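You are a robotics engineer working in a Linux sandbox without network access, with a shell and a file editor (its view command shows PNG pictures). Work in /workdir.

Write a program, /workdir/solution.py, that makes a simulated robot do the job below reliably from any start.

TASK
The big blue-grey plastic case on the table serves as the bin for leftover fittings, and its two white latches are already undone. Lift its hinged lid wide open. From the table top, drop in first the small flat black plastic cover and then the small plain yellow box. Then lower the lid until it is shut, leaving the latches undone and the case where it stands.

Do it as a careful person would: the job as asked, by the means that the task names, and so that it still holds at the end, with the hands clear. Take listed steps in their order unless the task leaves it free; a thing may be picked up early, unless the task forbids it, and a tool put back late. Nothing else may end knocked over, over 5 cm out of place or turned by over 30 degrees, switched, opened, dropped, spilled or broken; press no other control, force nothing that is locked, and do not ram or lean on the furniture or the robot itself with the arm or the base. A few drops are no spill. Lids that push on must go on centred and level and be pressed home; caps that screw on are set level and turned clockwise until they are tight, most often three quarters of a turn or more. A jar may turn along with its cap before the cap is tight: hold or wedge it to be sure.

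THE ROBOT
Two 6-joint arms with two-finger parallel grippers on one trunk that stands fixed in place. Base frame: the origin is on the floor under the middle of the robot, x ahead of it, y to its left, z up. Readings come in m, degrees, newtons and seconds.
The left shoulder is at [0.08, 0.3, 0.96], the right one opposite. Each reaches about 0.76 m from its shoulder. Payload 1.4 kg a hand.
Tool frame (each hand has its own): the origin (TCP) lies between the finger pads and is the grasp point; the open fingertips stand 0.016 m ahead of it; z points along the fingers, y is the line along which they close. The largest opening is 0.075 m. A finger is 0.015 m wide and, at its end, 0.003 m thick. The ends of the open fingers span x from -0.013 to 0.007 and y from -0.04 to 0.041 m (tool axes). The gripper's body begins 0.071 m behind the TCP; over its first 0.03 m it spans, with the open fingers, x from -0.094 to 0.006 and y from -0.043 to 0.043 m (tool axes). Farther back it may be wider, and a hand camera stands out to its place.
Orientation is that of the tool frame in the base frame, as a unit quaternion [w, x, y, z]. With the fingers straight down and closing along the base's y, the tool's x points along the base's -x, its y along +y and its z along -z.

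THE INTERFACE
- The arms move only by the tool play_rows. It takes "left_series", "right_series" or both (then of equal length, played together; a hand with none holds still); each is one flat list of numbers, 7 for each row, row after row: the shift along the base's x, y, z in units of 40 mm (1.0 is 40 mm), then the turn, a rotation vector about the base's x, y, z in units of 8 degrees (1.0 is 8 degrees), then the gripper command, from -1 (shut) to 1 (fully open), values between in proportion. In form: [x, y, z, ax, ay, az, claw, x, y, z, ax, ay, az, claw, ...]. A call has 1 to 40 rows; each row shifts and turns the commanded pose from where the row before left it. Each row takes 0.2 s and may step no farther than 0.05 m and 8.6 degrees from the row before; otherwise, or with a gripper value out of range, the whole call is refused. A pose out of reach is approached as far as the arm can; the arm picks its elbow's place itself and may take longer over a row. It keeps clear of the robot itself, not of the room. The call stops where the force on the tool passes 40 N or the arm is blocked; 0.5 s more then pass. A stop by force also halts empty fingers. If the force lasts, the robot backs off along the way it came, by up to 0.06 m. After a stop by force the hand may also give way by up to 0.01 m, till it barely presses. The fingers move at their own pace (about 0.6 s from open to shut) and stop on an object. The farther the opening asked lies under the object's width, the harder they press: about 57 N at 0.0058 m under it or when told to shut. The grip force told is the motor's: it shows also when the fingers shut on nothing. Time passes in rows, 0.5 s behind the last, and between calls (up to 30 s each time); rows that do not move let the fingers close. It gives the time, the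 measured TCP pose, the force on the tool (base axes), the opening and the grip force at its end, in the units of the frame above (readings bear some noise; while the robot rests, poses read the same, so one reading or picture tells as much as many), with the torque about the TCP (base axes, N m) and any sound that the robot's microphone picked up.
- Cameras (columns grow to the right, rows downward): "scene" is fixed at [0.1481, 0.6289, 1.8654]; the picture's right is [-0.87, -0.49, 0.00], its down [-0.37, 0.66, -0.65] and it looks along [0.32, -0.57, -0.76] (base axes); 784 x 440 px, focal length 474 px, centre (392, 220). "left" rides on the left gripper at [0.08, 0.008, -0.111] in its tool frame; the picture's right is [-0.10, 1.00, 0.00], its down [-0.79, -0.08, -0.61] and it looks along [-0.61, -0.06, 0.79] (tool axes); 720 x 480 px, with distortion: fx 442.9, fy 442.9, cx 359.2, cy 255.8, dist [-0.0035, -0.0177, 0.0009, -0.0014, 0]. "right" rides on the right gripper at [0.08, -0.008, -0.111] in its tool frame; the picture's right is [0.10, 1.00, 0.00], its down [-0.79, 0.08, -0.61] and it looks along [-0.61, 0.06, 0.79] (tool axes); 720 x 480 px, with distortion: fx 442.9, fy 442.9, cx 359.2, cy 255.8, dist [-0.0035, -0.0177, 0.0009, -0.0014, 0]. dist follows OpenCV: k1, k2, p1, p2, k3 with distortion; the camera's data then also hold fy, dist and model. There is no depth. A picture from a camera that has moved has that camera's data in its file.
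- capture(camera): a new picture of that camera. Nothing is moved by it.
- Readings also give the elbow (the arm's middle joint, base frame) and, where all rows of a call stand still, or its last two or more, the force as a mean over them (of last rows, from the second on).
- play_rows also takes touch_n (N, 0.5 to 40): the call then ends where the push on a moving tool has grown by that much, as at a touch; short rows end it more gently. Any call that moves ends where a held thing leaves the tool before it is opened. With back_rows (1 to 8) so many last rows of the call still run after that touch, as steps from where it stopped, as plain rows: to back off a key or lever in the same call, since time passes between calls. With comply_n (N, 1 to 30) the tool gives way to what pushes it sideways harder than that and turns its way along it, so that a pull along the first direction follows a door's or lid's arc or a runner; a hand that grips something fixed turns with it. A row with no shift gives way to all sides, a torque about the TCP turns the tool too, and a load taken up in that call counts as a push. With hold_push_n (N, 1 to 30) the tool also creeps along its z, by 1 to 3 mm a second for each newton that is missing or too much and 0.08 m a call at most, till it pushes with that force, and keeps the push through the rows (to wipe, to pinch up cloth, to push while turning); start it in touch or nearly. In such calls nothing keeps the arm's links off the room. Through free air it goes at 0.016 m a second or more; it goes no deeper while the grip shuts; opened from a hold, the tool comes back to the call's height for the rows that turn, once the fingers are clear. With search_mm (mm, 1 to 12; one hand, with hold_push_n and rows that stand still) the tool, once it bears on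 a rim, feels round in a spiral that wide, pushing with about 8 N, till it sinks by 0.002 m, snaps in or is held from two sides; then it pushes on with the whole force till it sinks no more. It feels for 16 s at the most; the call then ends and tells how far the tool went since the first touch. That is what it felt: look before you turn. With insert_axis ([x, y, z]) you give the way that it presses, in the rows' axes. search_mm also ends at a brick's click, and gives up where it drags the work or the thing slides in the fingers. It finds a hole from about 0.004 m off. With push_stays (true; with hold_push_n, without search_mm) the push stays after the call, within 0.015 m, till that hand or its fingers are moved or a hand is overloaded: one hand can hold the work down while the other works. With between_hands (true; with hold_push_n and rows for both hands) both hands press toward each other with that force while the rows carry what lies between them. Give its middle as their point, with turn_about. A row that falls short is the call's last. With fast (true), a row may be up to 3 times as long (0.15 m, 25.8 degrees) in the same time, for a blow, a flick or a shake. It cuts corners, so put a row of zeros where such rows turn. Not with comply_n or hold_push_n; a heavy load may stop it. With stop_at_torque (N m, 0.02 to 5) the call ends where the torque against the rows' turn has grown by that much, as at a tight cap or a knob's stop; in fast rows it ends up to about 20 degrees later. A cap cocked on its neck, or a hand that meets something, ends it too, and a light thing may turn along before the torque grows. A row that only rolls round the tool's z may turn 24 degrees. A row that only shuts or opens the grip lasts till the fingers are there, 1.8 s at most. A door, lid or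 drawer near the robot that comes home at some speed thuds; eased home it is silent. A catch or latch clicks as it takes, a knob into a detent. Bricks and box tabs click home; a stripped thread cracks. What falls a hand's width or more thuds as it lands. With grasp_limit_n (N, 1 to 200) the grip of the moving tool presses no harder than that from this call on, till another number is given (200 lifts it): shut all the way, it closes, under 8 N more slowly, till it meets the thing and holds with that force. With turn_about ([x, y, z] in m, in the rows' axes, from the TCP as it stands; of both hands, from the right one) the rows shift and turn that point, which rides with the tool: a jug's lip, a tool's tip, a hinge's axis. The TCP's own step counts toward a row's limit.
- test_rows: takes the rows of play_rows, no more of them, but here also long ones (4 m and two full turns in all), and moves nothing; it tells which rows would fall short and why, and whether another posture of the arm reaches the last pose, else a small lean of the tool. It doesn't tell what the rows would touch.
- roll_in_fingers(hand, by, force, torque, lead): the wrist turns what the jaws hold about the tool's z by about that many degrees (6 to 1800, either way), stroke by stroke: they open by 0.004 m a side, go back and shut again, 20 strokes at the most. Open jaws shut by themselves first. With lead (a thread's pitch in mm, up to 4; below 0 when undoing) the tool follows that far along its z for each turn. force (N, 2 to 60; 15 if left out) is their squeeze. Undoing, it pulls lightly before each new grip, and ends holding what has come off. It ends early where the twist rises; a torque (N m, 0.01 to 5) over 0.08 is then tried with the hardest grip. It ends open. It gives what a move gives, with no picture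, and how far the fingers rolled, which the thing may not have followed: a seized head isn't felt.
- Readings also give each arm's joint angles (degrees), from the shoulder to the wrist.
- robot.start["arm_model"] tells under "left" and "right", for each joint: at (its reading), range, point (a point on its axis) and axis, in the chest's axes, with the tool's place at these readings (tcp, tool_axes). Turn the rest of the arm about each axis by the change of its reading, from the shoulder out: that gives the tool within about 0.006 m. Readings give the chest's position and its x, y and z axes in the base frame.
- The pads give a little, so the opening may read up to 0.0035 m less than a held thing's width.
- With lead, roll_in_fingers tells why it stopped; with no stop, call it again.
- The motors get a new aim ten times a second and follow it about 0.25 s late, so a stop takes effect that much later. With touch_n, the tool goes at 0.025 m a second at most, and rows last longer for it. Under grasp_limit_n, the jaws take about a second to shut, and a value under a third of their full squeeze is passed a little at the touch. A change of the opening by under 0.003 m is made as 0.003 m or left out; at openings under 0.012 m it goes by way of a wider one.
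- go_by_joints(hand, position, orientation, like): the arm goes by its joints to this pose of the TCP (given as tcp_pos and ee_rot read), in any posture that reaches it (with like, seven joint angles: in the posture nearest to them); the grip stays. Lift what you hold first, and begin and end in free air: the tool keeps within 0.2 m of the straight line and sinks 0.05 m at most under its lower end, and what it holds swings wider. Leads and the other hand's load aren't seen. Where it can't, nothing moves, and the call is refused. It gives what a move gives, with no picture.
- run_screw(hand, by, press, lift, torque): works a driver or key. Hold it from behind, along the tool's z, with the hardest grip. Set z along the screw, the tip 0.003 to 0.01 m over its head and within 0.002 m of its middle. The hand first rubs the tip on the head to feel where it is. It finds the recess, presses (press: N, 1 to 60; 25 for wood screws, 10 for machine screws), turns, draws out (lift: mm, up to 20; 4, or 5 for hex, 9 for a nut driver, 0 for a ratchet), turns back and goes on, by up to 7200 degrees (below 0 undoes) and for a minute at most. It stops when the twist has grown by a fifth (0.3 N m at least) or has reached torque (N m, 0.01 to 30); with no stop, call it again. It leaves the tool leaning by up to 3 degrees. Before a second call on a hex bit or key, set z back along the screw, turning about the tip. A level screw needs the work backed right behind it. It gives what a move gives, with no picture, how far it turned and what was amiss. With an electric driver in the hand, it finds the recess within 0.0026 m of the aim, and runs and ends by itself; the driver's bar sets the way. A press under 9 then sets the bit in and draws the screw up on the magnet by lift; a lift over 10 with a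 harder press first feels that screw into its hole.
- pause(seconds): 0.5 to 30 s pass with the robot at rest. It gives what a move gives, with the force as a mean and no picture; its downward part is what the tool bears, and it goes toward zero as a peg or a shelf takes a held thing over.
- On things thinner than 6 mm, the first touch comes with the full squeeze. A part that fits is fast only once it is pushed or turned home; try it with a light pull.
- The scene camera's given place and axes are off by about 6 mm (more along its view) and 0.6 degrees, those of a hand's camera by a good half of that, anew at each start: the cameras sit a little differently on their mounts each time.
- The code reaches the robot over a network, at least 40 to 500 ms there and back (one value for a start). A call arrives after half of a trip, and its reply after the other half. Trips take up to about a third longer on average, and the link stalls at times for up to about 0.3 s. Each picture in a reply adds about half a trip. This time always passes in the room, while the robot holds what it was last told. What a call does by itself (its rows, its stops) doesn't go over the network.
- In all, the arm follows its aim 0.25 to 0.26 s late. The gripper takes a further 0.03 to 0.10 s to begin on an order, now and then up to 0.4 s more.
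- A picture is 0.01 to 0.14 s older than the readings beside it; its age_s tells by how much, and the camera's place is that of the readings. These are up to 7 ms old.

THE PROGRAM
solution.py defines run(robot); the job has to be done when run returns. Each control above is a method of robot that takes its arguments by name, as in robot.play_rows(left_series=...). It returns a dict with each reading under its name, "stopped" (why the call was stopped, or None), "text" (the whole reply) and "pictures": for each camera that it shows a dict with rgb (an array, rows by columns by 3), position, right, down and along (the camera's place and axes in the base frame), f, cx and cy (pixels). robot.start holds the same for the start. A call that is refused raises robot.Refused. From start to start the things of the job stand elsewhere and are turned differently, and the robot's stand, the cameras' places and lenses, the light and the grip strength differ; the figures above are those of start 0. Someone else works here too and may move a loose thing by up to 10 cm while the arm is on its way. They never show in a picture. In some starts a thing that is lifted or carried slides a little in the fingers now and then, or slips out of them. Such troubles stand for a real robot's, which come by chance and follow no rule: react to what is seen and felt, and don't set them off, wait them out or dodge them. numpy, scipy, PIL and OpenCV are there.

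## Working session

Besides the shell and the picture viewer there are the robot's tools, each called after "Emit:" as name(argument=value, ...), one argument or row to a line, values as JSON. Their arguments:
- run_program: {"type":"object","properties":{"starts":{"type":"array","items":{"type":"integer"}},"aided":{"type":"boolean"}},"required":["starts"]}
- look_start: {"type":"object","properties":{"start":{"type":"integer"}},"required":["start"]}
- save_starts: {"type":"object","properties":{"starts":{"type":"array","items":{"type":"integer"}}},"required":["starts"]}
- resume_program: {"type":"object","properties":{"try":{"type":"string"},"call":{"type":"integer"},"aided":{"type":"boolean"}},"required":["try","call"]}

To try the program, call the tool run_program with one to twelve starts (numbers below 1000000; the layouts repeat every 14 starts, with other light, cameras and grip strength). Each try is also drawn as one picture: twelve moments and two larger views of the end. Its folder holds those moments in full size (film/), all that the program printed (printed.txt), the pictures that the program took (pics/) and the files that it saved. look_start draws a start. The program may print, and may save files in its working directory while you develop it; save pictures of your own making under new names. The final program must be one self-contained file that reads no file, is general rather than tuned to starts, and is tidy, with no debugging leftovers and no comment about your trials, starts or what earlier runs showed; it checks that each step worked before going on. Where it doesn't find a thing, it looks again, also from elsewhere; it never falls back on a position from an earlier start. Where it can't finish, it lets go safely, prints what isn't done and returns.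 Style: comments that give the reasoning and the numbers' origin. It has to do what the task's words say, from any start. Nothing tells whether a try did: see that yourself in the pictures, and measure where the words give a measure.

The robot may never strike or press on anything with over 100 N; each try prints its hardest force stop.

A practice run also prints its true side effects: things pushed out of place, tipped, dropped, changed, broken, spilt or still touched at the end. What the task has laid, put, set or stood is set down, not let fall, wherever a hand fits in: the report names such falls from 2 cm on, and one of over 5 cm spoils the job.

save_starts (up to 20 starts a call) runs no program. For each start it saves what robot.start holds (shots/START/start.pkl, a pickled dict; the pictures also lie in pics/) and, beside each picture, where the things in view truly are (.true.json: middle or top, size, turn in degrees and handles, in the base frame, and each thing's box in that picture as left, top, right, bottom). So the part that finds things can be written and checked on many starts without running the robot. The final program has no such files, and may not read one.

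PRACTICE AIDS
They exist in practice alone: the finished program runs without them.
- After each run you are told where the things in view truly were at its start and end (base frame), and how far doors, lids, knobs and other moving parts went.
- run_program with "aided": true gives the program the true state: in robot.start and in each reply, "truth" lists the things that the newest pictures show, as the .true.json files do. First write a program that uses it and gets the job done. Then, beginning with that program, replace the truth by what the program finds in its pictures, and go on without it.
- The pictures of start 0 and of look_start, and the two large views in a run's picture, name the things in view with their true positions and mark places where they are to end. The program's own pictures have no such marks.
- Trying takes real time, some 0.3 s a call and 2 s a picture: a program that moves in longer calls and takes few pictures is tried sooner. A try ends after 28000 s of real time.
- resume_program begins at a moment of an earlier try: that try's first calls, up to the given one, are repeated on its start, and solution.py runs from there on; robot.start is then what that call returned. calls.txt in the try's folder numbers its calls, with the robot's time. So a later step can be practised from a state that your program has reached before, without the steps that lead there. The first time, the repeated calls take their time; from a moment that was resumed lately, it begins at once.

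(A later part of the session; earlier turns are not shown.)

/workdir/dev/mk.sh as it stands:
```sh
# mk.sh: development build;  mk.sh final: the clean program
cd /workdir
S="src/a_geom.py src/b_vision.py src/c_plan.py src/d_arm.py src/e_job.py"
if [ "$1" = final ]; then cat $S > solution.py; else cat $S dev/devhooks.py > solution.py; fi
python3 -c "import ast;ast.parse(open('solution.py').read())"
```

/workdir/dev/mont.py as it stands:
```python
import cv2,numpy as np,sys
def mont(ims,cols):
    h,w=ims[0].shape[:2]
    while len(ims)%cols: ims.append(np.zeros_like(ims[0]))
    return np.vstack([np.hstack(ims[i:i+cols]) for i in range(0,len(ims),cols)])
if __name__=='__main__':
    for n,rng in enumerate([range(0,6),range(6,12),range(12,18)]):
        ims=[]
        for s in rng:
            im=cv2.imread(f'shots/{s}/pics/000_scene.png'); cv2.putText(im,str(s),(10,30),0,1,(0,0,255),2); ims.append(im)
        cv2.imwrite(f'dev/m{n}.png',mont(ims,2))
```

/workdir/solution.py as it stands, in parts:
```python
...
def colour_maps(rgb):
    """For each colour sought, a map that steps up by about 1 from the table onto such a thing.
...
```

```bash
cd /workdir; cat src/c_plan.py; cat dev/t_lookout2.py; cat dev/devhooks.py; cat dev/show.py
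```

```text
# ---------------------------------------------------------------- planning

OTHER = {"left": "right", "right": "left"}
# A waiting arm is folded up and turned outward, clear of the table's things and the other arm.
PARKED = {"left": np.array([35, -15, 85, 80, 0, 0]), "right": np.array([-35, -15, 85, 80, 0, 0])}
TRAVEL = 0.13    # the hand's lowest point goes this high over the table: 3 cm over the case's rim
SLACK = 0.026    # opening beyond a thing's width: each side allows for twice the error of a look
RELEASE = 0.016  # opening beyond its width to let go
PINCH = np.array([-0.003, 0, 0.008])  # the middle of the pads' front half, in the tool's axes


def clearance(hand, q, points, obstacles):
    """The least distance from the obstacles of these points of the tool and of the 9 cm thick arm."""
    ends = link_ends(hand, q)
    links = np.concatenate(np.linspace(ends[..., 1:-1, :], ends[..., 2:, :], 7), -2)
    return np.minimum(distances(obstacles, forward(hand, q)(points)).min(-1),
                      distances(obstacles, links).min(-1) - 0.045)


def between(start, end, step):
    """Joint angles on the way from start to end, so many degrees apart at most."""
    return np.linspace(start, end, int(abs(end - start).max() / step) + 2)[1:]


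def straight(start, end):
    """Poses on the straight way from start to end, 1 cm and 3 degrees apart at most."""
    step = start.step_to(end)
    count = int(max(np.linalg.norm(step[:3]) / 0.01, np.linalg.norm(step[3:]) / 3)) + 1
    return start.moved(np.linspace(0 * step, step, count + 1)[1:])


def route(hand, start, end, points, obstacles):
    """Joint angles to pass on a free way from start to end: direct, or round by one more place.

    It keeps about 2 cm clear, twice the tool's lag, or as clear as its two ends are."""
    wanted = min(0.02, *clearance(hand, np.array([start, end]), points, obstacles)) - 0.003
    if clearance(hand, between(start, end, 2), points, obstacles).min() >= wanted:
        return [end]
    rng, count = np.random.default_rng(0), 3000
    vias = (start + (end - start) * rng.uniform(0, 1, (count, 1))
            + rng.normal(0, 1, (count, 6)) * rng.uniform(3, 30, (count, 1)))
    vias = vias[joint_room(vias) > 0]
    vias = vias[clearance(hand, vias, points, obstacles) >= wanted]
    detour = np.linalg.norm(vias - start, axis=1) + np.linalg.norm(vias - end, axis=1)
    for via in vias[detour.argsort()]:
        path = np.r_[between(start, via, 2), between(via, end, 2)]
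        if clearance(hand, path, points, obstacles).min() >= wanted:
            return [via, end]
    raise Trouble(f"there is no free way for the {hand} arm")


def raised(hand, q, points):
    """The arm swung up about its shoulder alone, until these points are at the height of travel."""
    for _ in range(3):
        tool = forward(hand, q)
        lacking = np.maximum(TABLE + TRAVEL - tool(points)[..., 2].min(-1), 0)
        reach = np.linalg.norm((tool.pos - BASES[hand])[..., :2], axis=-1)
        q = q - np.degrees(lacking / reach)[..., None] * np.eye(6)[1]
    return q


def way_out(hand, poses, back, points):
    """Joint angles from each pose back along the fingers (three), then up to travel (four more)."""
    near = [inverse(hand, poses @ shift(0, 0, -part * back)) for part in (0, 0.5, 1)]
    return np.stack(near + list(np.linspace(near[-1], raised(hand, near[-1], points), 5)[1:]), -2)


def tightness(hand, ways, points, obstacles):
    """A cost in metres for ways within 22 mm of an obstacle or 5 degrees of a joint's limit.

    It is over 1 for those that cannot be taken: within 5 mm, or beyond a limit."""
    room = joint_room(ways).min(-1)
    points = np.broadcast_to(points, (len(ways), *points.shape[-2:]))
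    free, near = np.zeros(len(ways)), room > -5
    free[near] = clearance(hand, ways[near], points[near, None], obstacles).min(-1)
    return 2 * np.maximum(0.022 - free, 0) + 0.002 * np.maximum(5 - room, 0) + (free < 0.005) + (room < 0)


def best_plan(plan, low, high, count):
    """Random search in a box of parameters, each round nearer to the best of the round before.

    `plan` gives arrays with one entry for each set of parameters; the first holds the costs."""
    rng = np.random.default_rng(0)
    choices = rng.uniform(low, high, (count, len(low)))
    for scale in (0.12, 0.08, 0.05, 0.03):
        elite = choices[plan(choices)[0].argsort()[:6]]
        nearby = np.repeat(elite, 25, 0) + scale * np.subtract(high, low) * rng.normal(size=(150, len(low)))
        choices = np.clip(np.r_[elite, nearby], low, high)
    results = plan(choices)
    return [each[results[0].argmin()] for each in results]


def wrist_turns(hand, targets, lean, side, roll):
    """Tool orientations by the wrist's own three turns, for an arm that points at the targets."""
    x, y, _ = np.moveaxis(targets - BASES[hand], -1, 0)
    return pointing(np.degrees(np.arctan2(y, x)), lean, 0) @ turn(X, side) @ turn(Z, roll)


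def viewpoint(hand, target, scenery, unlike, rng):
    """A cost and joint angles from which the hand's camera sees the target.

    Best is a steep view with a straight wrist, 30 degrees or more from a camera at `unlike`.
    A little chance in the cost makes a second look differ from the first."""
    lean, side, roll, distance = rng.uniform((0, -40, -90, 0.24), (60, 40, 90, 0.32), (1500, 4)).T
    tools = wrist_turns(hand, target, lean, side, roll)
    sight = (tools @ turn(Y, -22))(Z)  # into the middle of the picture's part above the fingers
    eyes = target - distance[:, None] * sight
    q = inverse(hand, Pose(tools.rot, eyes - tools(CAMERA)))
    obstacles = scenery + [CLUTTER] + arm_boxes(OTHER[hand], PARKED[OTHER[hand]])
    fine = (joint_room(q) > 3) & (clearance(hand, q, hand_points(OPENING), obstacles) > 0.02)
    hidden = sum(ray_depths(scenery, target + 0.03 * aside, eyes).min(0) < 1 for aside in (X, Y, -X, -Y))
    cost = abs(angle_between(sight, -Z) - 20) + 0.1 * (abs(side) + abs(roll)) + 20 * hidden
    if unlike is not None:
        cost += 3 * np.maximum(30 - angle_between(sight, target - unlike), 0)
    cost = np.where(fine, cost + rng.uniform(0, 10, len(cost)), np.inf)
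    return cost.min(), q[cost.argmin()]


def angle_between(ways, other):
    return np.degrees(np.arctan2(np.linalg.norm(np.cross(ways, other), axis=-1), ways @ other))


# `held` is the thing's box in the tool's axes, and `way` leads from the pose out and up.
Grasp = namedtuple("Grasp", "cost hand pose opening width held way")
Spot = namedtuple("Spot", "cost way")


def scrapes_table(poses, points):
    """Whether any part of the hand but the fingers' ends comes within 12 mm of the table."""
    return poses(points[points[:, 2] < -0.03])[..., 2].min(-1) < TABLE + 0.012


def pinch(hand, resting, yaw, obstacles):
    """This hand's best grasp across one pair of sides of a box on the table."""
    length, width, height = 2 * abs(turn(Z, yaw)(resting.half))
    points = hand_points(width + SLACK)
    top_part = max(height / 2 - 0.028, 0)  # a tall box is taken 28 mm under its top

    def plan(choices):
        tilt, side, twist, along = choices.T
        poses = (resting.pose @ turn(Z, yaw) @ shift(along, 0, top_part)
                 @ turn(Z, twist) @ turn(X, side) @ pointing(0, tilt, 0) @ shift(*-PINCH))
        poses = shift(0, 0, np.maximum(TABLE + 0.002 - poses(points)[..., 2].min(-1), 0)) @ poses
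        held = poses.inv() @ resting.pose
        load = surface(resting._replace(pose=held))
        back = np.minimum(FINGERTIP + 0.015 - load[..., 2].min(-1), 0.06)  # 15 mm clear of the box
        loaded = np.concatenate([np.broadcast_to(points, (len(load), *points.shape)), load], 1)
        ways = way_out(hand, poses, back, loaded)
        cost = tightness(hand, ways, loaded, obstacles) + scrapes_table(poses, points)
        # A tilt about the line of closing does little harm; a skew or off-centre grip does more.
        return cost + abs(choices) @ (0.0003, 0.003, 0.001, 0.6), poses, held, ways

    limits = np.array([60, 8, 12, max(length / 2 - 0.016, 0)])
    cost, pose, held, way = best_plan(plan, -limits, limits, 600)
    return Grasp(cost, hand, pose, width + SLACK, width, resting._replace(pose=held), way)


def grasps(hand, resting, obstacles):
    """All the ways in which this hand can pinch a box on the table."""
    found = [pinch(hand, resting, yaw, obstacles) for yaw in (0, 90, 180, 270)
             if 2 * abs(turn(Z, yaw)(resting.half))[1] + SLACK <= OPENING]
    return [grasp for grasp in found if grasp.cost < 1]


def pulls(resting, on_table, obstacles):
    """The short shifts along the table that give a hand more room over the box, the best first.

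    The table's edges run along the base's axes, so the rectangle round places where something
    has stood is table for certain; the box's middle stays in that."""
    heading, length = combinations(range(0, 360, 15), (0.035, 0.07))
    shifts = length[:, None] * turn(Z, heading)(X)
    ends = resting.pose.pos + shifts
    safe = (abs(ends - np.clip(ends, np.min(on_table, 0), np.max(on_table, 0)))[:, :2] < 0.003).all(1)
    safe &= distances(obstacles, surface(resting) + shifts[:, None]).min(1) > 0.005
    body = 0.07 * Z  # where the gripper's body would be
    gain = distances(obstacles, ends + body) - distances(obstacles, resting.pose(body))
    return [shifts[index] for index in (-gain).argsort() if safe[index] and gain[index] > 0.015]


def touch(hand, resting, pull, obstacles):
    """This hand's best way to set its shut fingertips on a box's top and draw it along."""
    points = hand_points(0)

    def plan(choices):
        lean, side, roll, along = choices.T
        tops = resting.pose(resting.half * Z + along[:, None] * X)
        poses = Pose(wrist_turns(hand, tops, lean, side, roll).rot, tops) @ shift(0, 0, -FINGERTIP)
        ways = [way_out(hand, shift(*part * pull) @ poses, 0.06, points) for part in (0, 0.5, 1)]
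        cost = tightness(hand, np.concatenate(ways, 1), points, obstacles) + scrapes_table(poses, points)
        return cost + abs(choices) @ (0.0003, 0.0006, 0.0001, 0.6), poses, ways[0]

    along = resting.half[0] - 0.012
    cost, pose, way = best_plan(plan, (-10, -50, -110, -along), (65, 50, 110, along), 600)
    return Grasp(cost, hand, pose, 0, 0, None, way)


def best_drag(resting, on_table, obstacles):
    """The best shift that a hand can give a flat box and its way to do so, or two Nones."""
    if resting.half[2] < resting.half[0]:  # a tall box would tip
        for pull in pulls(resting, on_table, obstacles)[:6]:
            plan = min((touch(hand, resting, pull, obstacles) for hand in BASES), key=lambda plan: plan.cost)
            if plan.cost < 1:
                return pull, plan
    return None, None


def spot_in_case(grasp, case, obstacles):
    """Where in the case to let go of a box held like this, so that it has the least way to fall."""
    hand, held = grasp.hand, grasp.held
    points = np.vstack([hand_points(grasp.width + RELEASE), surface(held)])

    def plan(choices):
        x, y, lean, side, roll, gap = choices.T
        targets = case(np.c_[x, y, 0 * x])
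        tools = Pose(wrist_turns(hand, targets, lean, side, roll).rot, targets)
        tools = shift(0, 0, TABLE + CONTENTS + 0.003 + gap - tools(points)[..., 2].min(-1)) @ tools
        ways = way_out(hand, tools, 0.035, points)
        fall = tools(held.pose.pos)[:, 2] - TABLE - CONTENTS - held.half.min()
        lies_on_finger = abs(tools(Y) - tools.pos)[:, 2] > 0.6  # it slides off a pad over 53 degrees
        return fall + lies_on_finger + tightness(hand, ways, points, obstacles), ways

    # The tool stays about 5 cm inside the walls.
    return Spot(*best_plan(plan, (-0.14, -0.09, -10, -55, -115, 0), (0.14, 0.09, 65, 55, 115, 0.06), 2000))
import sys,json,pickle,glob
sys.path.insert(0,'/workdir')
from solution import *
np.set_printoptions(precision=1,suppress=True)
for f in sorted(glob.glob('/workdir/runs/016*/log.pkl')):
    shots=pickle.load(open(f,'rb'))['shots']
    for d in shots[:3]:
        h=d['name']; pic=dict(d['pic']); pic['rgb']=cv2.imdecode(pic['rgb'],1)
        v=View(pic,h,d['q']); e=Estimate()
        if h!='scene': e.see_fingers(v,0.075)
        e.correct(v)
        for a,(q,o) in d['arms'].items():
            for part in arm_parts(a,q,o,a==h): v.hide(part)
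        t=d['truth']['hinge case']; true=shift(*t['centre'][:2],TABLE)@turn(Z,t['yaw'])
        g=spot_case(v); e.guess_case(g); ok=e.see_case(v,[0])
        m=lambda p:(true.step_to(p)*[1e3,1e3,1e3,1,1,1])[[0,1,5]]
        print(f.split('/')[-2],h,'guess',m(g),ok,'fit',m(e.case()))


# ======== development wrappers
import pickle, os, json, traceback
np.set_printoptions(precision=1,suppress=True,linewidth=170)
SHOTS=[]; TRUTH={}; LAST={}
FORCE=json.load(open('/workdir/dev/force.json'))
_log=open('log.txt','w')
def note(*a): print(*a,file=_log,flush=True)
def mm(d): return np.r_[d[:3]*1e3,d[3:]]
def lidnow(): return TRUTH.get('hinge case lid',{}).get('now')
class Spy:
    def __init__(s,r): s._r=r; s.calls=0
    def __getattr__(s,n):
        f=getattr(s._r,n)
        if n not in('capture','play_rows','pause'): return f
        def g(**k):
            rep=f(**k); LAST['reply']=rep; s.calls+=1
            for t in rep.get('truth') or []: TRUTH[t['name']]=t
            if n=='play_rows':
                LAST['force']=np.array(rep[('left' if 'left_series' in k else 'right')+'_wrist_force'])
                if rep['stopped'] or 'out of reach' in rep['text']: note('STOP',s.calls,rep['stopped'],'|',[l for l in rep['text'].split('\n') if 'reach' in l or 'stopped' in l])
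            return rep
        return g
def wrap(owner,name):
    def deco(f):
        old=getattr(owner,name) if owner else globals()[name]
        def new(*a,**k): return f(old,*a,**k)
        setattr(owner,name,new) if owner else globals().__setitem__(name,new)
    return deco
_cm=colour_maps
def colour_maps(rgb): LAST['rgb']=rgb; return _cm(rgb)
def paint(view,boxes,col):
    im=view.canvas; pts,px,_=projected_outline(view,partial(outline,boxes),Pose(),0.004)
    for uv in px[view.shows(px)]: cv2.circle(im,(int(round(uv[0])),int(round(uv[1]))),1,col,-1)
    cv2.imwrite(f'v{view.number:02d}.jpg',im)
@wrap(Job,'picture')
def _(old,job,name):
    view=old(job,name); pic=dict(LAST['reply']['pictures'][name]); pic['rgb']=cv2.imencode('.png',np.asarray(pic['rgb']))[1]
    SHOTS.append(dict(pic=pic,name=name,q=view.q,state=job.estimate.state.copy(),spread=job.estimate.spread.copy(),lid=job.lid,
        arms={h:(a.q,a.opening) for h,a in job.arms.items()},truth=dict(TRUTH),call=job.robot.calls))
    im=LAST['rgb'][...,::-1].copy(); im[view.free==0]=im[view.free==0]//4*3+np.array([0,0,20],np.uint8)
    view.canvas,view.number=im,len(SHOTS); cv2.imwrite(f'v{view.number:02d}.jpg',im); LAST['job']=job
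    return view
@wrap(None,'fit_outline')
def _(old,view,colour,*a,**k):
    f=old(view,colour,*a,**k); LAST.setdefault('fits',[]).append((colour,f.matches,round(float(f.share),2))); return f
@wrap(Job,'sees_case')
def _(old,job,view,lid_angles=None):
    LAST['fits']=[]
    if FORCE.get('blind')==view.name and len(SHOTS)<3 or FORCE.get('blind2') and len(SHOTS)<3: ok=False
    else: ok=old(job,view,lid_angles)
    b=max(LAST['fits'],key=lambda f:f[1]*f[2],default=('',0,0))
    note('LOOK',view.number,view.name,'seen',round(float(job.lid),1) if ok else None,'true',lidnow(),b[2],b[0],b[1])
    paint(view,placed(job.case(),case_body()+case_lid(job.lid or 0)),(0,255,0) if ok else (0,0,255)); return ok
def _true(thing):
    t=TRUTH.get({'black':'stay cover','yellow':'bit box'}[thing.colour]); c=TRUTH.get('hinge case')
    if t and c: return (shift(*c['centre'][:2],TABLE)@turn(Z,c['yaw'])).inv()@shift(*t['centre'])@turn(Z,t['yaw']),t
    return None,None
def thing_error(thing,seen):
    b=seen.box; p,t=_true(thing); r=LAST['job'].case().inv()@b.pose
    return (round(float(seen.score),2),round(b.half[2]*2e3),str(np.round(r.pos*1e3).astype(int)),round(yaw_of(r)))+(() if p is None else ('err',str(np.round((r.pos-p.pos)*1e3).astype(int)),round((yaw_of(r)-yaw_of(p)+90)%180-90),t['tilt']))
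def true_in_case(thing):
    p,t=_true(thing); return p and (str(np.round(p.pos*1e3).astype(int)),round(yaw_of(p)),t['tilt'],t['foot_top_z'])
@wrap(None,'spot_thing')
def _(old,view,thing,scenery):
    LAST['spotting']=True; seen=old(view,thing,scenery); LAST['spotting']=False
    note('FIND',thing.colour,seen and thing_error(thing,seen))
    if seen: paint(view,[seen.box],(255,0,255))
    return seen
@wrap(None,'examine')
def _(old,view,thing,guess,doubt):
    seen=old(view,thing,guess,doubt)
    if not LAST.get('spotting'): note('PRE',view.number,mm(guess.pose.step_to(seen.box.pose))[[0,1,2,5]],thing_error(thing,seen)); paint(view,[seen.box],(255,0,255))
    return seen
@wrap(Job,'lead')
def _(old,job,arm,hold,start,end,pace):
    LAST['leads']=LAST.get('leads',0)+1
    LAST.setdefault('key',str(round(TRUTH['stay cover']['centre'][0]*1e3)) if 'stay cover' in TRUTH else '')
    phase='shut' if len(job.in_case)==2 else 'open'; LAST[phase]=LAST.get(phase,0)+1
    if [phase,LAST[phase]] in FORCE.get('fail_lead',{}).get(LAST['key'],[]):
        old(job,arm,hold,start,(start+end)/2,pace); note('INJECTED in lead',hold.__name__,start,end); arm.aim=arm.aim; raise Stopped('injected')
    old(job,arm,hold,start,end,pace); note('lead',LAST['leads'],arm.hand,hold.__name__,round(start,1),round(end,1),mm((job.case()@hold(end)).step_to(arm.pose())),LAST['force'])
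@wrap(Job,'choose_grasp')
def _(old,job,thing):
    g,sp=old(job,thing); note('PLAN',g and (g.hand,round(g.cost*1e3),round(sp.cost*1e3),round(g.width*1e3))); return g,sp
@wrap(Job,'grips_something')
def _(old,job,arm):
    r=old(job,arm); note('grip',round(arm.opening*1e3,1),end='') if 0 else note('GRIP',round(arm.opening*1e3,1)); return r
@wrap(Job,'go')
def _(old,job,arm,goal,load=(),**k):
    old(job,arm,goal,load,**k)
    if len(load) and FORCE.get('fail_carry') and not LAST.get('failed_carry'): LAST['failed_carry']=True; note('INJECTED in carry'); raise Stopped('injected')
@wrap(Job,'carry')
def _(old,job,thing,grasp,spot):
    r=old(job,thing,grasp,spot); note('CARRY',r[0],np.round(job.case().inv()(r[1])*1e3)); return r
@wrap(Job,'pull_clear')
def _(old,job,thing):
    r=old(job,thing); note('PULL',r); return r
@wrap(Job,'let_go')
def _(old,job):
    note('LET GO',traceback.format_exc().split('\n')[-4:]); old(job)
@wrap(Job,'shut_lid')
def _(old,job):
    old(job)
    if FORCE.get('press'): job.press_lid(); job.measure_lid()
@wrap(Job,'open_lid')
def _(old,job):
    if FORCE.get('only_find'): raise SystemExit
    old(job)
@wrap(Arm,'settle')
def _(old,arm,goal,tolerance=0.0015,rounds=4):
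    if rounds!=2: return old(arm,goal,tolerance,rounds)
    p0=arm.pose().pos
    for k in range(2):
        old(arm,goal,tolerance,1); note('DRAG',arm.hand,'asked',(goal.pos-p0)*1e3,'went',(arm.pose().pos-p0)*1e3,'aim-told',(arm.aim.pos-arm.told.pos)*1e3,LAST['force'])
_run=run
def run(robot):
    try: _run(Spy(robot))
    except SystemExit: pass
    finally: pickle.dump(dict(shots=SHOTS),open('log.pkl','wb'))
import cv2,sys,numpy as np
sys.path.insert(0,'/workdir/dev')
from mont import mont
# show.py cols scale files...
cols=int(sys.argv[1]); sc=float(sys.argv[2]); ims=[]
for f in sys.argv[3:]:
    im=cv2.imread(f); c=np.zeros((480,784,3),np.uint8)
    if im.shape[0]>480 or im.shape[1]>784:
        k=min(480/im.shape[0],784/im.shape[1]); im=cv2.resize(im,None,fx=k,fy=k,interpolation=cv2.INTER_AREA)
    c[:im.shape[0],:im.shape[1]]=im[:480,:784]
    c=cv2.resize(c,None,fx=sc,fy=sc,interpolation=cv2.INTER_AREA if sc<1 else cv2.INTER_CUBIC)
    cv2.putText(c,'/'.join(f.split('/')[-3:]).replace('/pics','').replace('/film',''),(4,14),0,0.45,(0,255,255),1); ims.append(c)
cv2.imwrite('/workdir/dev/z.png',mont(ims,cols))
```

```bash
cd /workdir; ls runs/022_start116 runs/022_start116/pics | head -120; cat runs/022_start116/printed.txt; cat runs/022_start116/pics/065_right.json; head -50 runs/022_start116/calls.txt | cut -c1-200
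```

```text
runs/022_start116:
calls.txt
film
film.png
pics
printed.txt
solution.py

runs/022_start116/pics:
000_left.json
000_left.png
000_right.json
000_right.png
000_scene.json
000_scene.png
007_scene.json
007_scene.png
011_right.json
011_right.png
015_left.json
015_left.png
019_left.json
019_left.png
024_right.json
024_right.png
028_right.json
028_right.png
039_left.json
039_left.png
058_scene.json
058_scene.png
062_right.json
062_right.png
065_right.json
065_right.png
070_right.json
070_right.png
074_right.json
074_right.png
077_right.json
077_right.png
081_right.json
081_right.png
085_right.json
085_right.png
089_right.json
089_right.png
092_right.json
092_right.png
096_right.json
096_right.png
101_left.json
101_left.png
106_right.json
106_right.png
109_right.json
109_right.png
114_right.json
114_right.png
132_right.json
132_right.png
135_right.json
135_right.png
138_right.json
138_right.png
142_right.json
142_right.png
145_right.json
145_right.png
148_right.json
148_right.png
152_right.json
152_right.png
156_left.json
156_left.png
160_left.json
160_left.png
165_scene.json
165_scene.png
168_right.json
168_right.png
171_right.json
171_right.png
175_right.json
175_right.png
178_right.json
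178_right.png
181_right.json
181_right.png
185_right.json
185_right.png
188_right.json
188_right.png
192_left.json
192_left.png
196_left.json
196_left.png
201_scene.json
201_scene.png
Trouble: the yellow box is not to be seen.
Trouble: the yellow box is not to be seen.
Not done: put in the yellow box; shut the lid
{"position": [0.2793, -0.1003, 1.1399], "right": [-0.886, -0.0091, -0.4637], "down": [-0.2301, 0.8766, 0.4226], "along": [0.4026, 0.4811, -0.7787], "f": 442.9, "cx": 359.2, "cy": 255.8, "fy": 442.9, "dist": [-0.0035, -0.0177, 0.0009, -0.0014, 0], "model": "radial", "age_s": 0.044}1 2.6 s play_rows
2 4.8 s play_rows
3 7.5 s play_rows
4 9.9 s play_rows
5 11.0 s pause
6 11.1 s capture
7 16.3 s play_rows
8 17.4 s pause
9 17.5 s capture
10 21.1 s play_rows
11 22.2 s pause
12 22.3 s capture
13 26.8 s play_rows
14 27.9 s pause
15 28.0 s capture
16 34.9 s play_rows
17 36.7 s play_rows
18 37.9 s pause
19 38.0 s capture
20 41.0 s play_rows
21 42.1 s pause
22 42.2 s capture
23 45.2 s play_rows
24 46.0 s play_rows
25 46.8 s play_rows
26 48.4 s play_rows
27 50.0 s play_rows
28 52.2 s play_rows
29 53.6 s play_rows
30 54.7 s pause
31 54.8 s capture
32 59.5 s play_rows
33 64.1 s play_rows
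34 65.5 s play_rows
35 67.3 s play_rows
36 69.6 s play_rows
37 72.0 s play_rows
38 79.2 s play_rows
39 81.5 s play_rows
40 84.1 s play_rows
41 87.5 s play_rows
42 91.4 s play_rows
43 92.5 s pause
44 92.7 s capture
45 101.6 s play_rows
46 102.7 s pause
47 102.8 s capture
48 105.8 s play_rows
49 106.8 s pause
50 107.0 s capture
```

```bash
cd /workdir; cat > dev/t_yel.py <<'EOF'
import sys,json,glob
sys.path.insert(0,'/workdir')
from solution import *
sys.path.insert(0,'/workdir/dev')
from mont import mont
fs=[f'runs/022_start116/pics/{n}_right.png' for n in ('062','065','070','077','081','135')]
ims=[]
for f in fs:
    bgr=cv2.imread(f); m=colour_maps(bgr[...,::-1])['yellow']
    ims.append(cv2.resize(bgr,None,fx=.5,fy=.5)); ims.append(cv2.resize(cv2.cvtColor((m*255).astype(np.uint8),cv2.COLOR_GRAY2BGR),None,fx=.5,fy=.5))
cv2.imwrite('dev/z.png',mont(ims,4))
EOF
python3 dev/t_yel.py
```

```text
(no output)
```

View /workdir/dev/z.png

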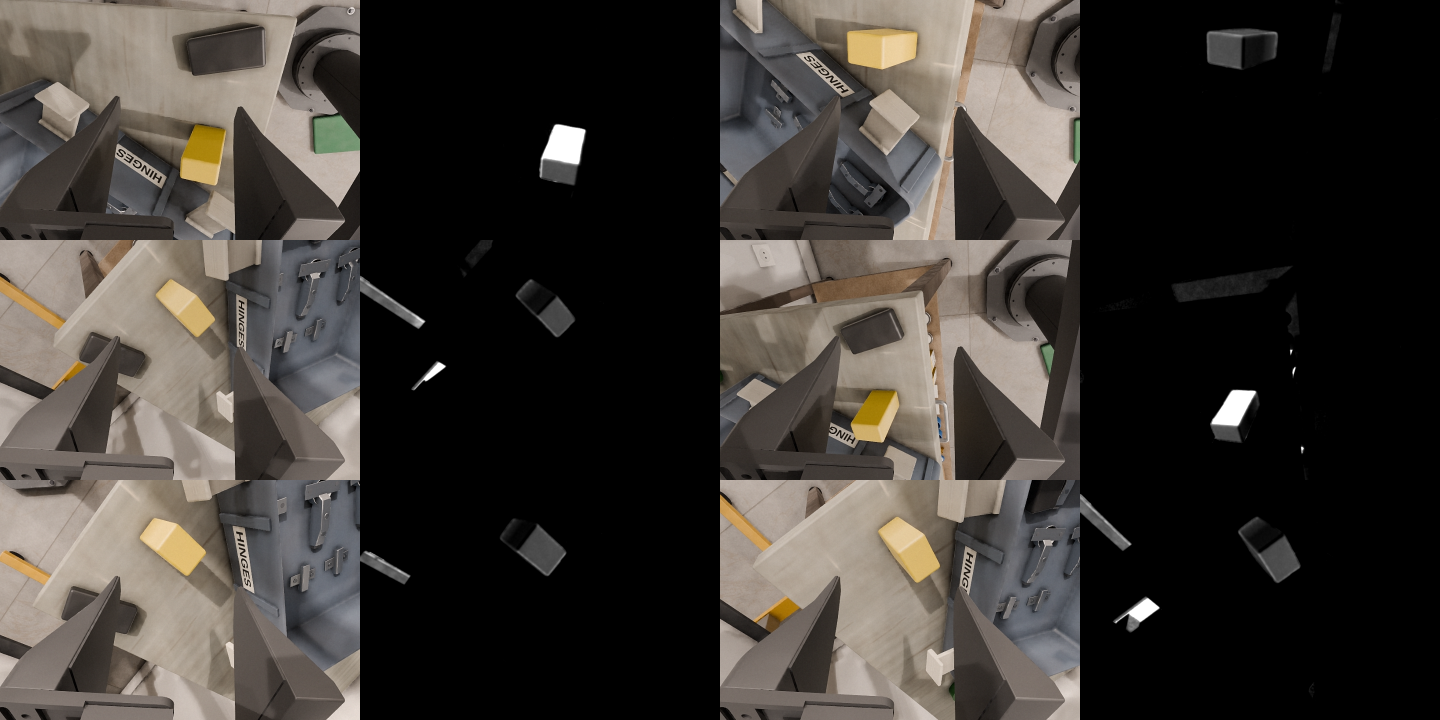

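```bash
cd /workdir; ls shots | tr '\n' ' '; echo; ls shots/3 shots/3/pics; cat shots/3/pics/*right*.true.json | head -60; ls runs/*/log.pkl | wc -l; ls runs/*/log.pkl | tr '\n' ' '; du -sh runs; nproc; free -g
```

```text
0 1 10 11 12 13 14 15 16 17 18 19 2 3 4 5 6 7 8 9 
shots/3:
pics
start.pkl

shots/3/pics:
000_left.json
000_left.png
000_left.true.json
000_right.json
000_right.png
000_right.true.json
000_scene.json
000_scene.png
000_scene.true.json
{"time_s": 0.0, "things": [{"name": "hinge case lid", "centre": [0.62, 0.159, 0.994], "handles": [[0.542, 0.025, 0.993]], "moves": "turns", "axis": [-0.87, 0.5, 0.0], "pivot": [0.694, 0.288, 0.981], "now": -0.0, "shut_open": [0.0, 100.0]}, {"name": "stay cover", "centre": [0.471, -0.137, 0.888], "size": [0.08, 0.04, 0.016], "yaw": 161.0, "tilt": 0, "foot_top_z": [0.88, 0.896], "box": [613, 378, 746, 517]}, {"name": "hinge case", "centre": [0.62, 0.16, 0.93], "size": [0.39, 0.29, 0.1], "yaw": -30.0, "tilt": 0, "foot_top_z": [0.88, 0.98]}, {"name": "bit box", "centre": [0.46, -0.01, 0.919], "size": [0.042, 0.03, 0.078], "yaw": -180.0, "tilt": 0, "foot_top_z": [0.88, 0.958]}, {"name": "hinge case left latch", "centre": [0.434, 0.057, 0.952], "handles": [[0.425, 0.042, 0.945]], "moves": "turns", "axis": [0.87, -0.5, 0.0], "pivot": [0.453, 0.091, 0.954], "now": 80.0, "shut_open": [0.0, 80.0]}, {"name": "socket parts drawer", "centre": [0.574, 0.157, 0.749], "handles": [[0.388, 0.157, 0.752]], "moves": "slides", "axis": [-1.0, 0.0, 0.0], "now": 0.0, "shut_open": [0.0, 0.372], "box": [693, 193, 747, 236]}, {"name": "hinge case right latch", "centre": [0.624, -0.053, 0.952], "handles": [[0.615, -0.068, 0.945]], "moves": "turns", "axis": [0.87, -0.5, 0.0], "pivot": [0.644, -0.019, 0.954], "now": 80.0, "shut_open": [0.0, 80.0]}, {"name":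 "pipe bender lever", "centre": [0.582, 0.592, 0.945], "handles": [[0.555, 0.475, 0.945]], "moves": "turns", "axis": [0.0, 0.0, 1.0], "pivot": [0.69, 0.74, 0.94], "now": 0.0, "shut_open": [0.0, 100.0]}, {"name": "small wall unit", "centre": [0.46, -0.68, 0.725], "size": [0.4, 0.3, 0.36], "yaw": -90.0, "tilt": 0, "foot_top_z": [0.545, 0.905], "box": [-28, -6, 188, 492]}, {"name": "last length of the pipe in the bender", "centre": [0.63, 0.574, 0.92], "moves": "turns", "axis": [0.0, 0.0, 1.0], "pivot": [0.63, 0.646, 0.92], "now": 0.0, "shut_open": [0.0, 30.0]}, {"name": "breakers drawer", "centre": [0.574, 0.612, 0.749], "handles": [[0.388, 0.612, 0.752]], "moves": "slides", "axis": [-1.0, 0.0, 0.0], "now": 0.0, "shut_open": [0.0, 0.372]}]}45
runs/002_start8/log.pkl runs/003_start10/log.pkl runs/003_start15/log.pkl runs/003_start3/log.pkl runs/003_start5/log.pkl runs/003_start7/log.pkl runs/006_start10/log.pkl runs/007_start10/log.pkl runs/008_start10/log.pkl runs/008_start17/log.pkl runs/008_start5/log.pkl runs/008_start8/log.pkl runs/009_start10/log.pkl runs/009_start5/log.pkl runs/010_start0/log.pkl runs/010_start1/log.pkl runs/010_start19/log.pkl runs/010_start2/log.pkl runs/010_start3/log.pkl runs/010_start4/log.pkl runs/011_start11/log.pkl runs/011_start12/log.pkl runs/011_start13/log.pkl runs/011_start19/log.pkl runs/011_start6/log.pkl runs/011_start7/log.pkl runs/011_start8/log.pkl runs/011_start9/log.pkl runs/015_start10/log.pkl runs/015_start2/log.pkl runs/015_start5/log.pkl runs/016_start10/log.pkl runs/016_start13/log.pkl runs/016_start2/log.pkl runs/016_start5/log.pkl runs/016_start7/log.pkl runs/017_start2/log.pkl runs/017_start7/log.pkl runs/018_start10/log.pkl runs/018_start2/log.pkl runs/018_start5/log.pkl runs/020_start103/log.pkl runs/020_start105/log.pkl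 runs/020_start19/log.pkl runs/020_start7/log.pkl 1.8G	runs
2
               total        used        free      shared  buff/cache   available
Mem:               3           0           3           0           0           3
Swap:              0           0           0
```

```bash
cd /workdir; cat > dev/t_yel2.py <<'EOF'
import sys,json,glob,os
import cv2,numpy as np
sys.path.insert(0,'/workdir/dev')
from mont import mont
ims=[]
for d in sorted(glob.glob('runs/019*')+glob.glob('runs/021*')+glob.glob('runs/022*')):
    fs=sorted(glob.glob(d+'/pics/*.png'))
    sc=[i for i,f in enumerate(fs) if 'scene' in f]
    i=sc[2]
    for f in fs[i+1:i+3]:
        im=cv2.resize(cv2.imread(f),(240,160),interpolation=cv2.INTER_AREA)
        cv2.putText(im,d.split('start')[1]+' '+os.path.basename(f)[:5],(2,12),0,0.4,(0,0,255),1); ims.append(im)
cv2.imwrite('dev/z.png',mont(ims,8))
EOF
python3 dev/t_yel2.py
```

```text
(no output)
```

View /workdir/dev/z.png

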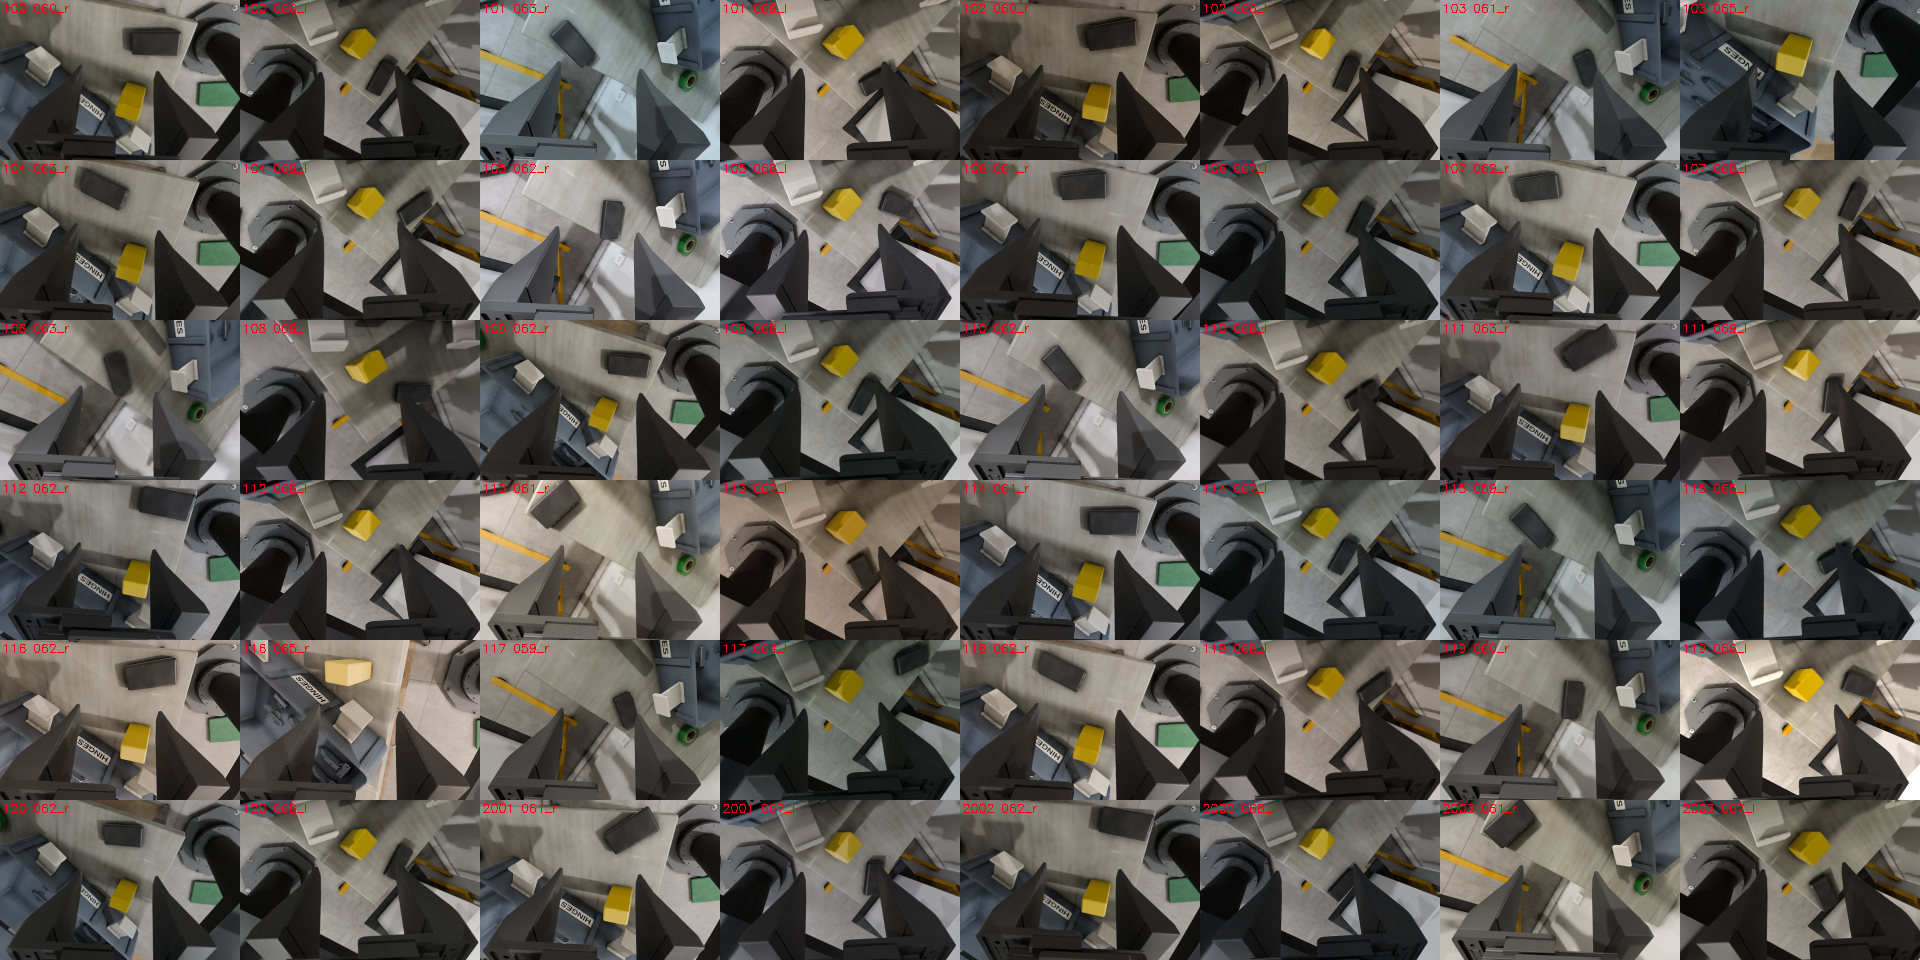

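```bash
cd /workdir; cat dev/force.json; bash dev/mk.sh; md5sum solution.py
```

```text
{}
8f54a08c803f76526bb65e450eeacbdf  solution.py
```

Emit:
save_starts(
  starts=[5000,5001,5002,5003,5004,5005,5006,5007,5008,5009,5010,5011,5012,5013,5014,5015,5016,5017,5018,5019],
)

```text
shots/5000: start.pkl, pics/000_scene.true.json, pics/000_right.true.json, pics/000_left.true.json
shots/5001: start.pkl, pics/000_scene.true.json, pics/000_right.true.json, pics/000_left.true.json
shots/5002: start.pkl, pics/000_scene.true.json, pics/000_right.true.json, pics/000_left.true.json
shots/5003: start.pkl, pics/000_scene.true.json, pics/000_right.true.json, pics/000_left.true.json
shots/5004: start.pkl, pics/000_scene.true.json, pics/000_right.true.json, pics/000_left.true.json
shots/5005: start.pkl, pics/000_scene.true.json, pics/000_right.true.json, pics/000_left.true.json
shots/5006: start.pkl, pics/000_scene.true.json, pics/000_right.true.json, pics/000_left.true.json
shots/5007: start.pkl, pics/000_scene.true.json, pics/000_right.true.json, pics/000_left.true.json
shots/5008: start.pkl, pics/000_scene.true.json, pics/000_right.true.json, pics/000_left.true.json
shots/5009: start.pkl, pics/000_scene.true.json, pics/000_right.true.json, pics/000_left.true.json
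shots/5010: start.pkl, pics/000_scene.true.json, pics/000_right.true.json, pics/000_left.true.json
shots/5011: start.pkl, pics/000_scene.true.json, pics/000_right.true.json, pics/000_left.true.json
shots/5012: start.pkl, pics/000_scene.true.json, pics/000_right.true.json, pics/000_left.true.json
shots/5013: start.pkl, pics/000_scene.true.json, pics/000_right.true.json, pics/000_left.true.json
shots/5014: start.pkl, pics/000_scene.true.json, pics/000_right.true.json, pics/000_left.true.json
shots/5015: start.pkl, pics/000_scene.true.json, pics/000_right.true.json, pics/000_left.true.json
shots/5016: start.pkl, pics/000_scene.true.json, pics/000_right.true.json, pics/000_left.true.json
shots/5017: start.pkl, pics/000_scene.true.json, pics/000_right.true.json, pics/000_left.true.json
shots/5018: start.pkl, pics/000_scene.true.json, pics/000_right.true.json, pics/000_left.true.json
shots/5019: start.pkl, pics/000_scene.true.json, pics/000_right.true.json, pics/000_left.true.json
```

Emit:
save_starts(
  starts=[5020,5021,5022,5023,5024,5025,5026,5027,5028,5029,5030,5031,5032,5033,5034,5035,5036,5037,5038,5039],
)

```text
shots/5020: start.pkl, pics/000_scene.true.json, pics/000_right.true.json, pics/000_left.true.json
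shots/5021: start.pkl, pics/000_scene.true.json, pics/000_right.true.json, pics/000_left.true.json
shots/5022: start.pkl, pics/000_scene.true.json, pics/000_right.true.json, pics/000_left.true.json
shots/5023: start.pkl, pics/000_scene.true.json, pics/000_right.true.json, pics/000_left.true.json
shots/5024: start.pkl, pics/000_scene.true.json, pics/000_right.true.json, pics/000_left.true.json
shots/5025: start.pkl, pics/000_scene.true.json, pics/000_right.true.json, pics/000_left.true.json
shots/5026: start.pkl, pics/000_scene.true.json, pics/000_right.true.json, pics/000_left.true.json
shots/5027: start.pkl, pics/000_scene.true.json, pics/000_right.true.json, pics/000_left.true.json
shots/5028: start.pkl, pics/000_scene.true.json, pics/000_right.true.json, pics/000_left.true.json
shots/5029: start.pkl, pics/000_scene.true.json, pics/000_right.true.json, pics/000_left.true.json
shots/5030: start.pkl, pics/000_scene.true.json, pics/000_right.true.json, pics/000_left.true.json
shots/5031: start.pkl, pics/000_scene.true.json, pics/000_right.true.json, pics/000_left.true.json
shots/5032: start.pkl, pics/000_scene.true.json, pics/000_right.true.json, pics/000_left.true.json
shots/5033: start.pkl, pics/000_scene.true.json, pics/000_right.true.json, pics/000_left.true.json
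shots/5034: start.pkl, pics/000_scene.true.json, pics/000_right.true.json, pics/000_left.true.json
shots/5035: start.pkl, pics/000_scene.true.json, pics/000_right.true.json, pics/000_left.true.json
shots/5036: start.pkl, pics/000_scene.true.json, pics/000_right.true.json, pics/000_left.true.json
shots/5037: start.pkl, pics/000_scene.true.json, pics/000_right.true.json, pics/000_left.true.json
shots/5038: start.pkl, pics/000_scene.true.json, pics/000_right.true.json, pics/000_left.true.json
shots/5039: start.pkl, pics/000_scene.true.json, pics/000_right.true.json, pics/000_left.true.json
```

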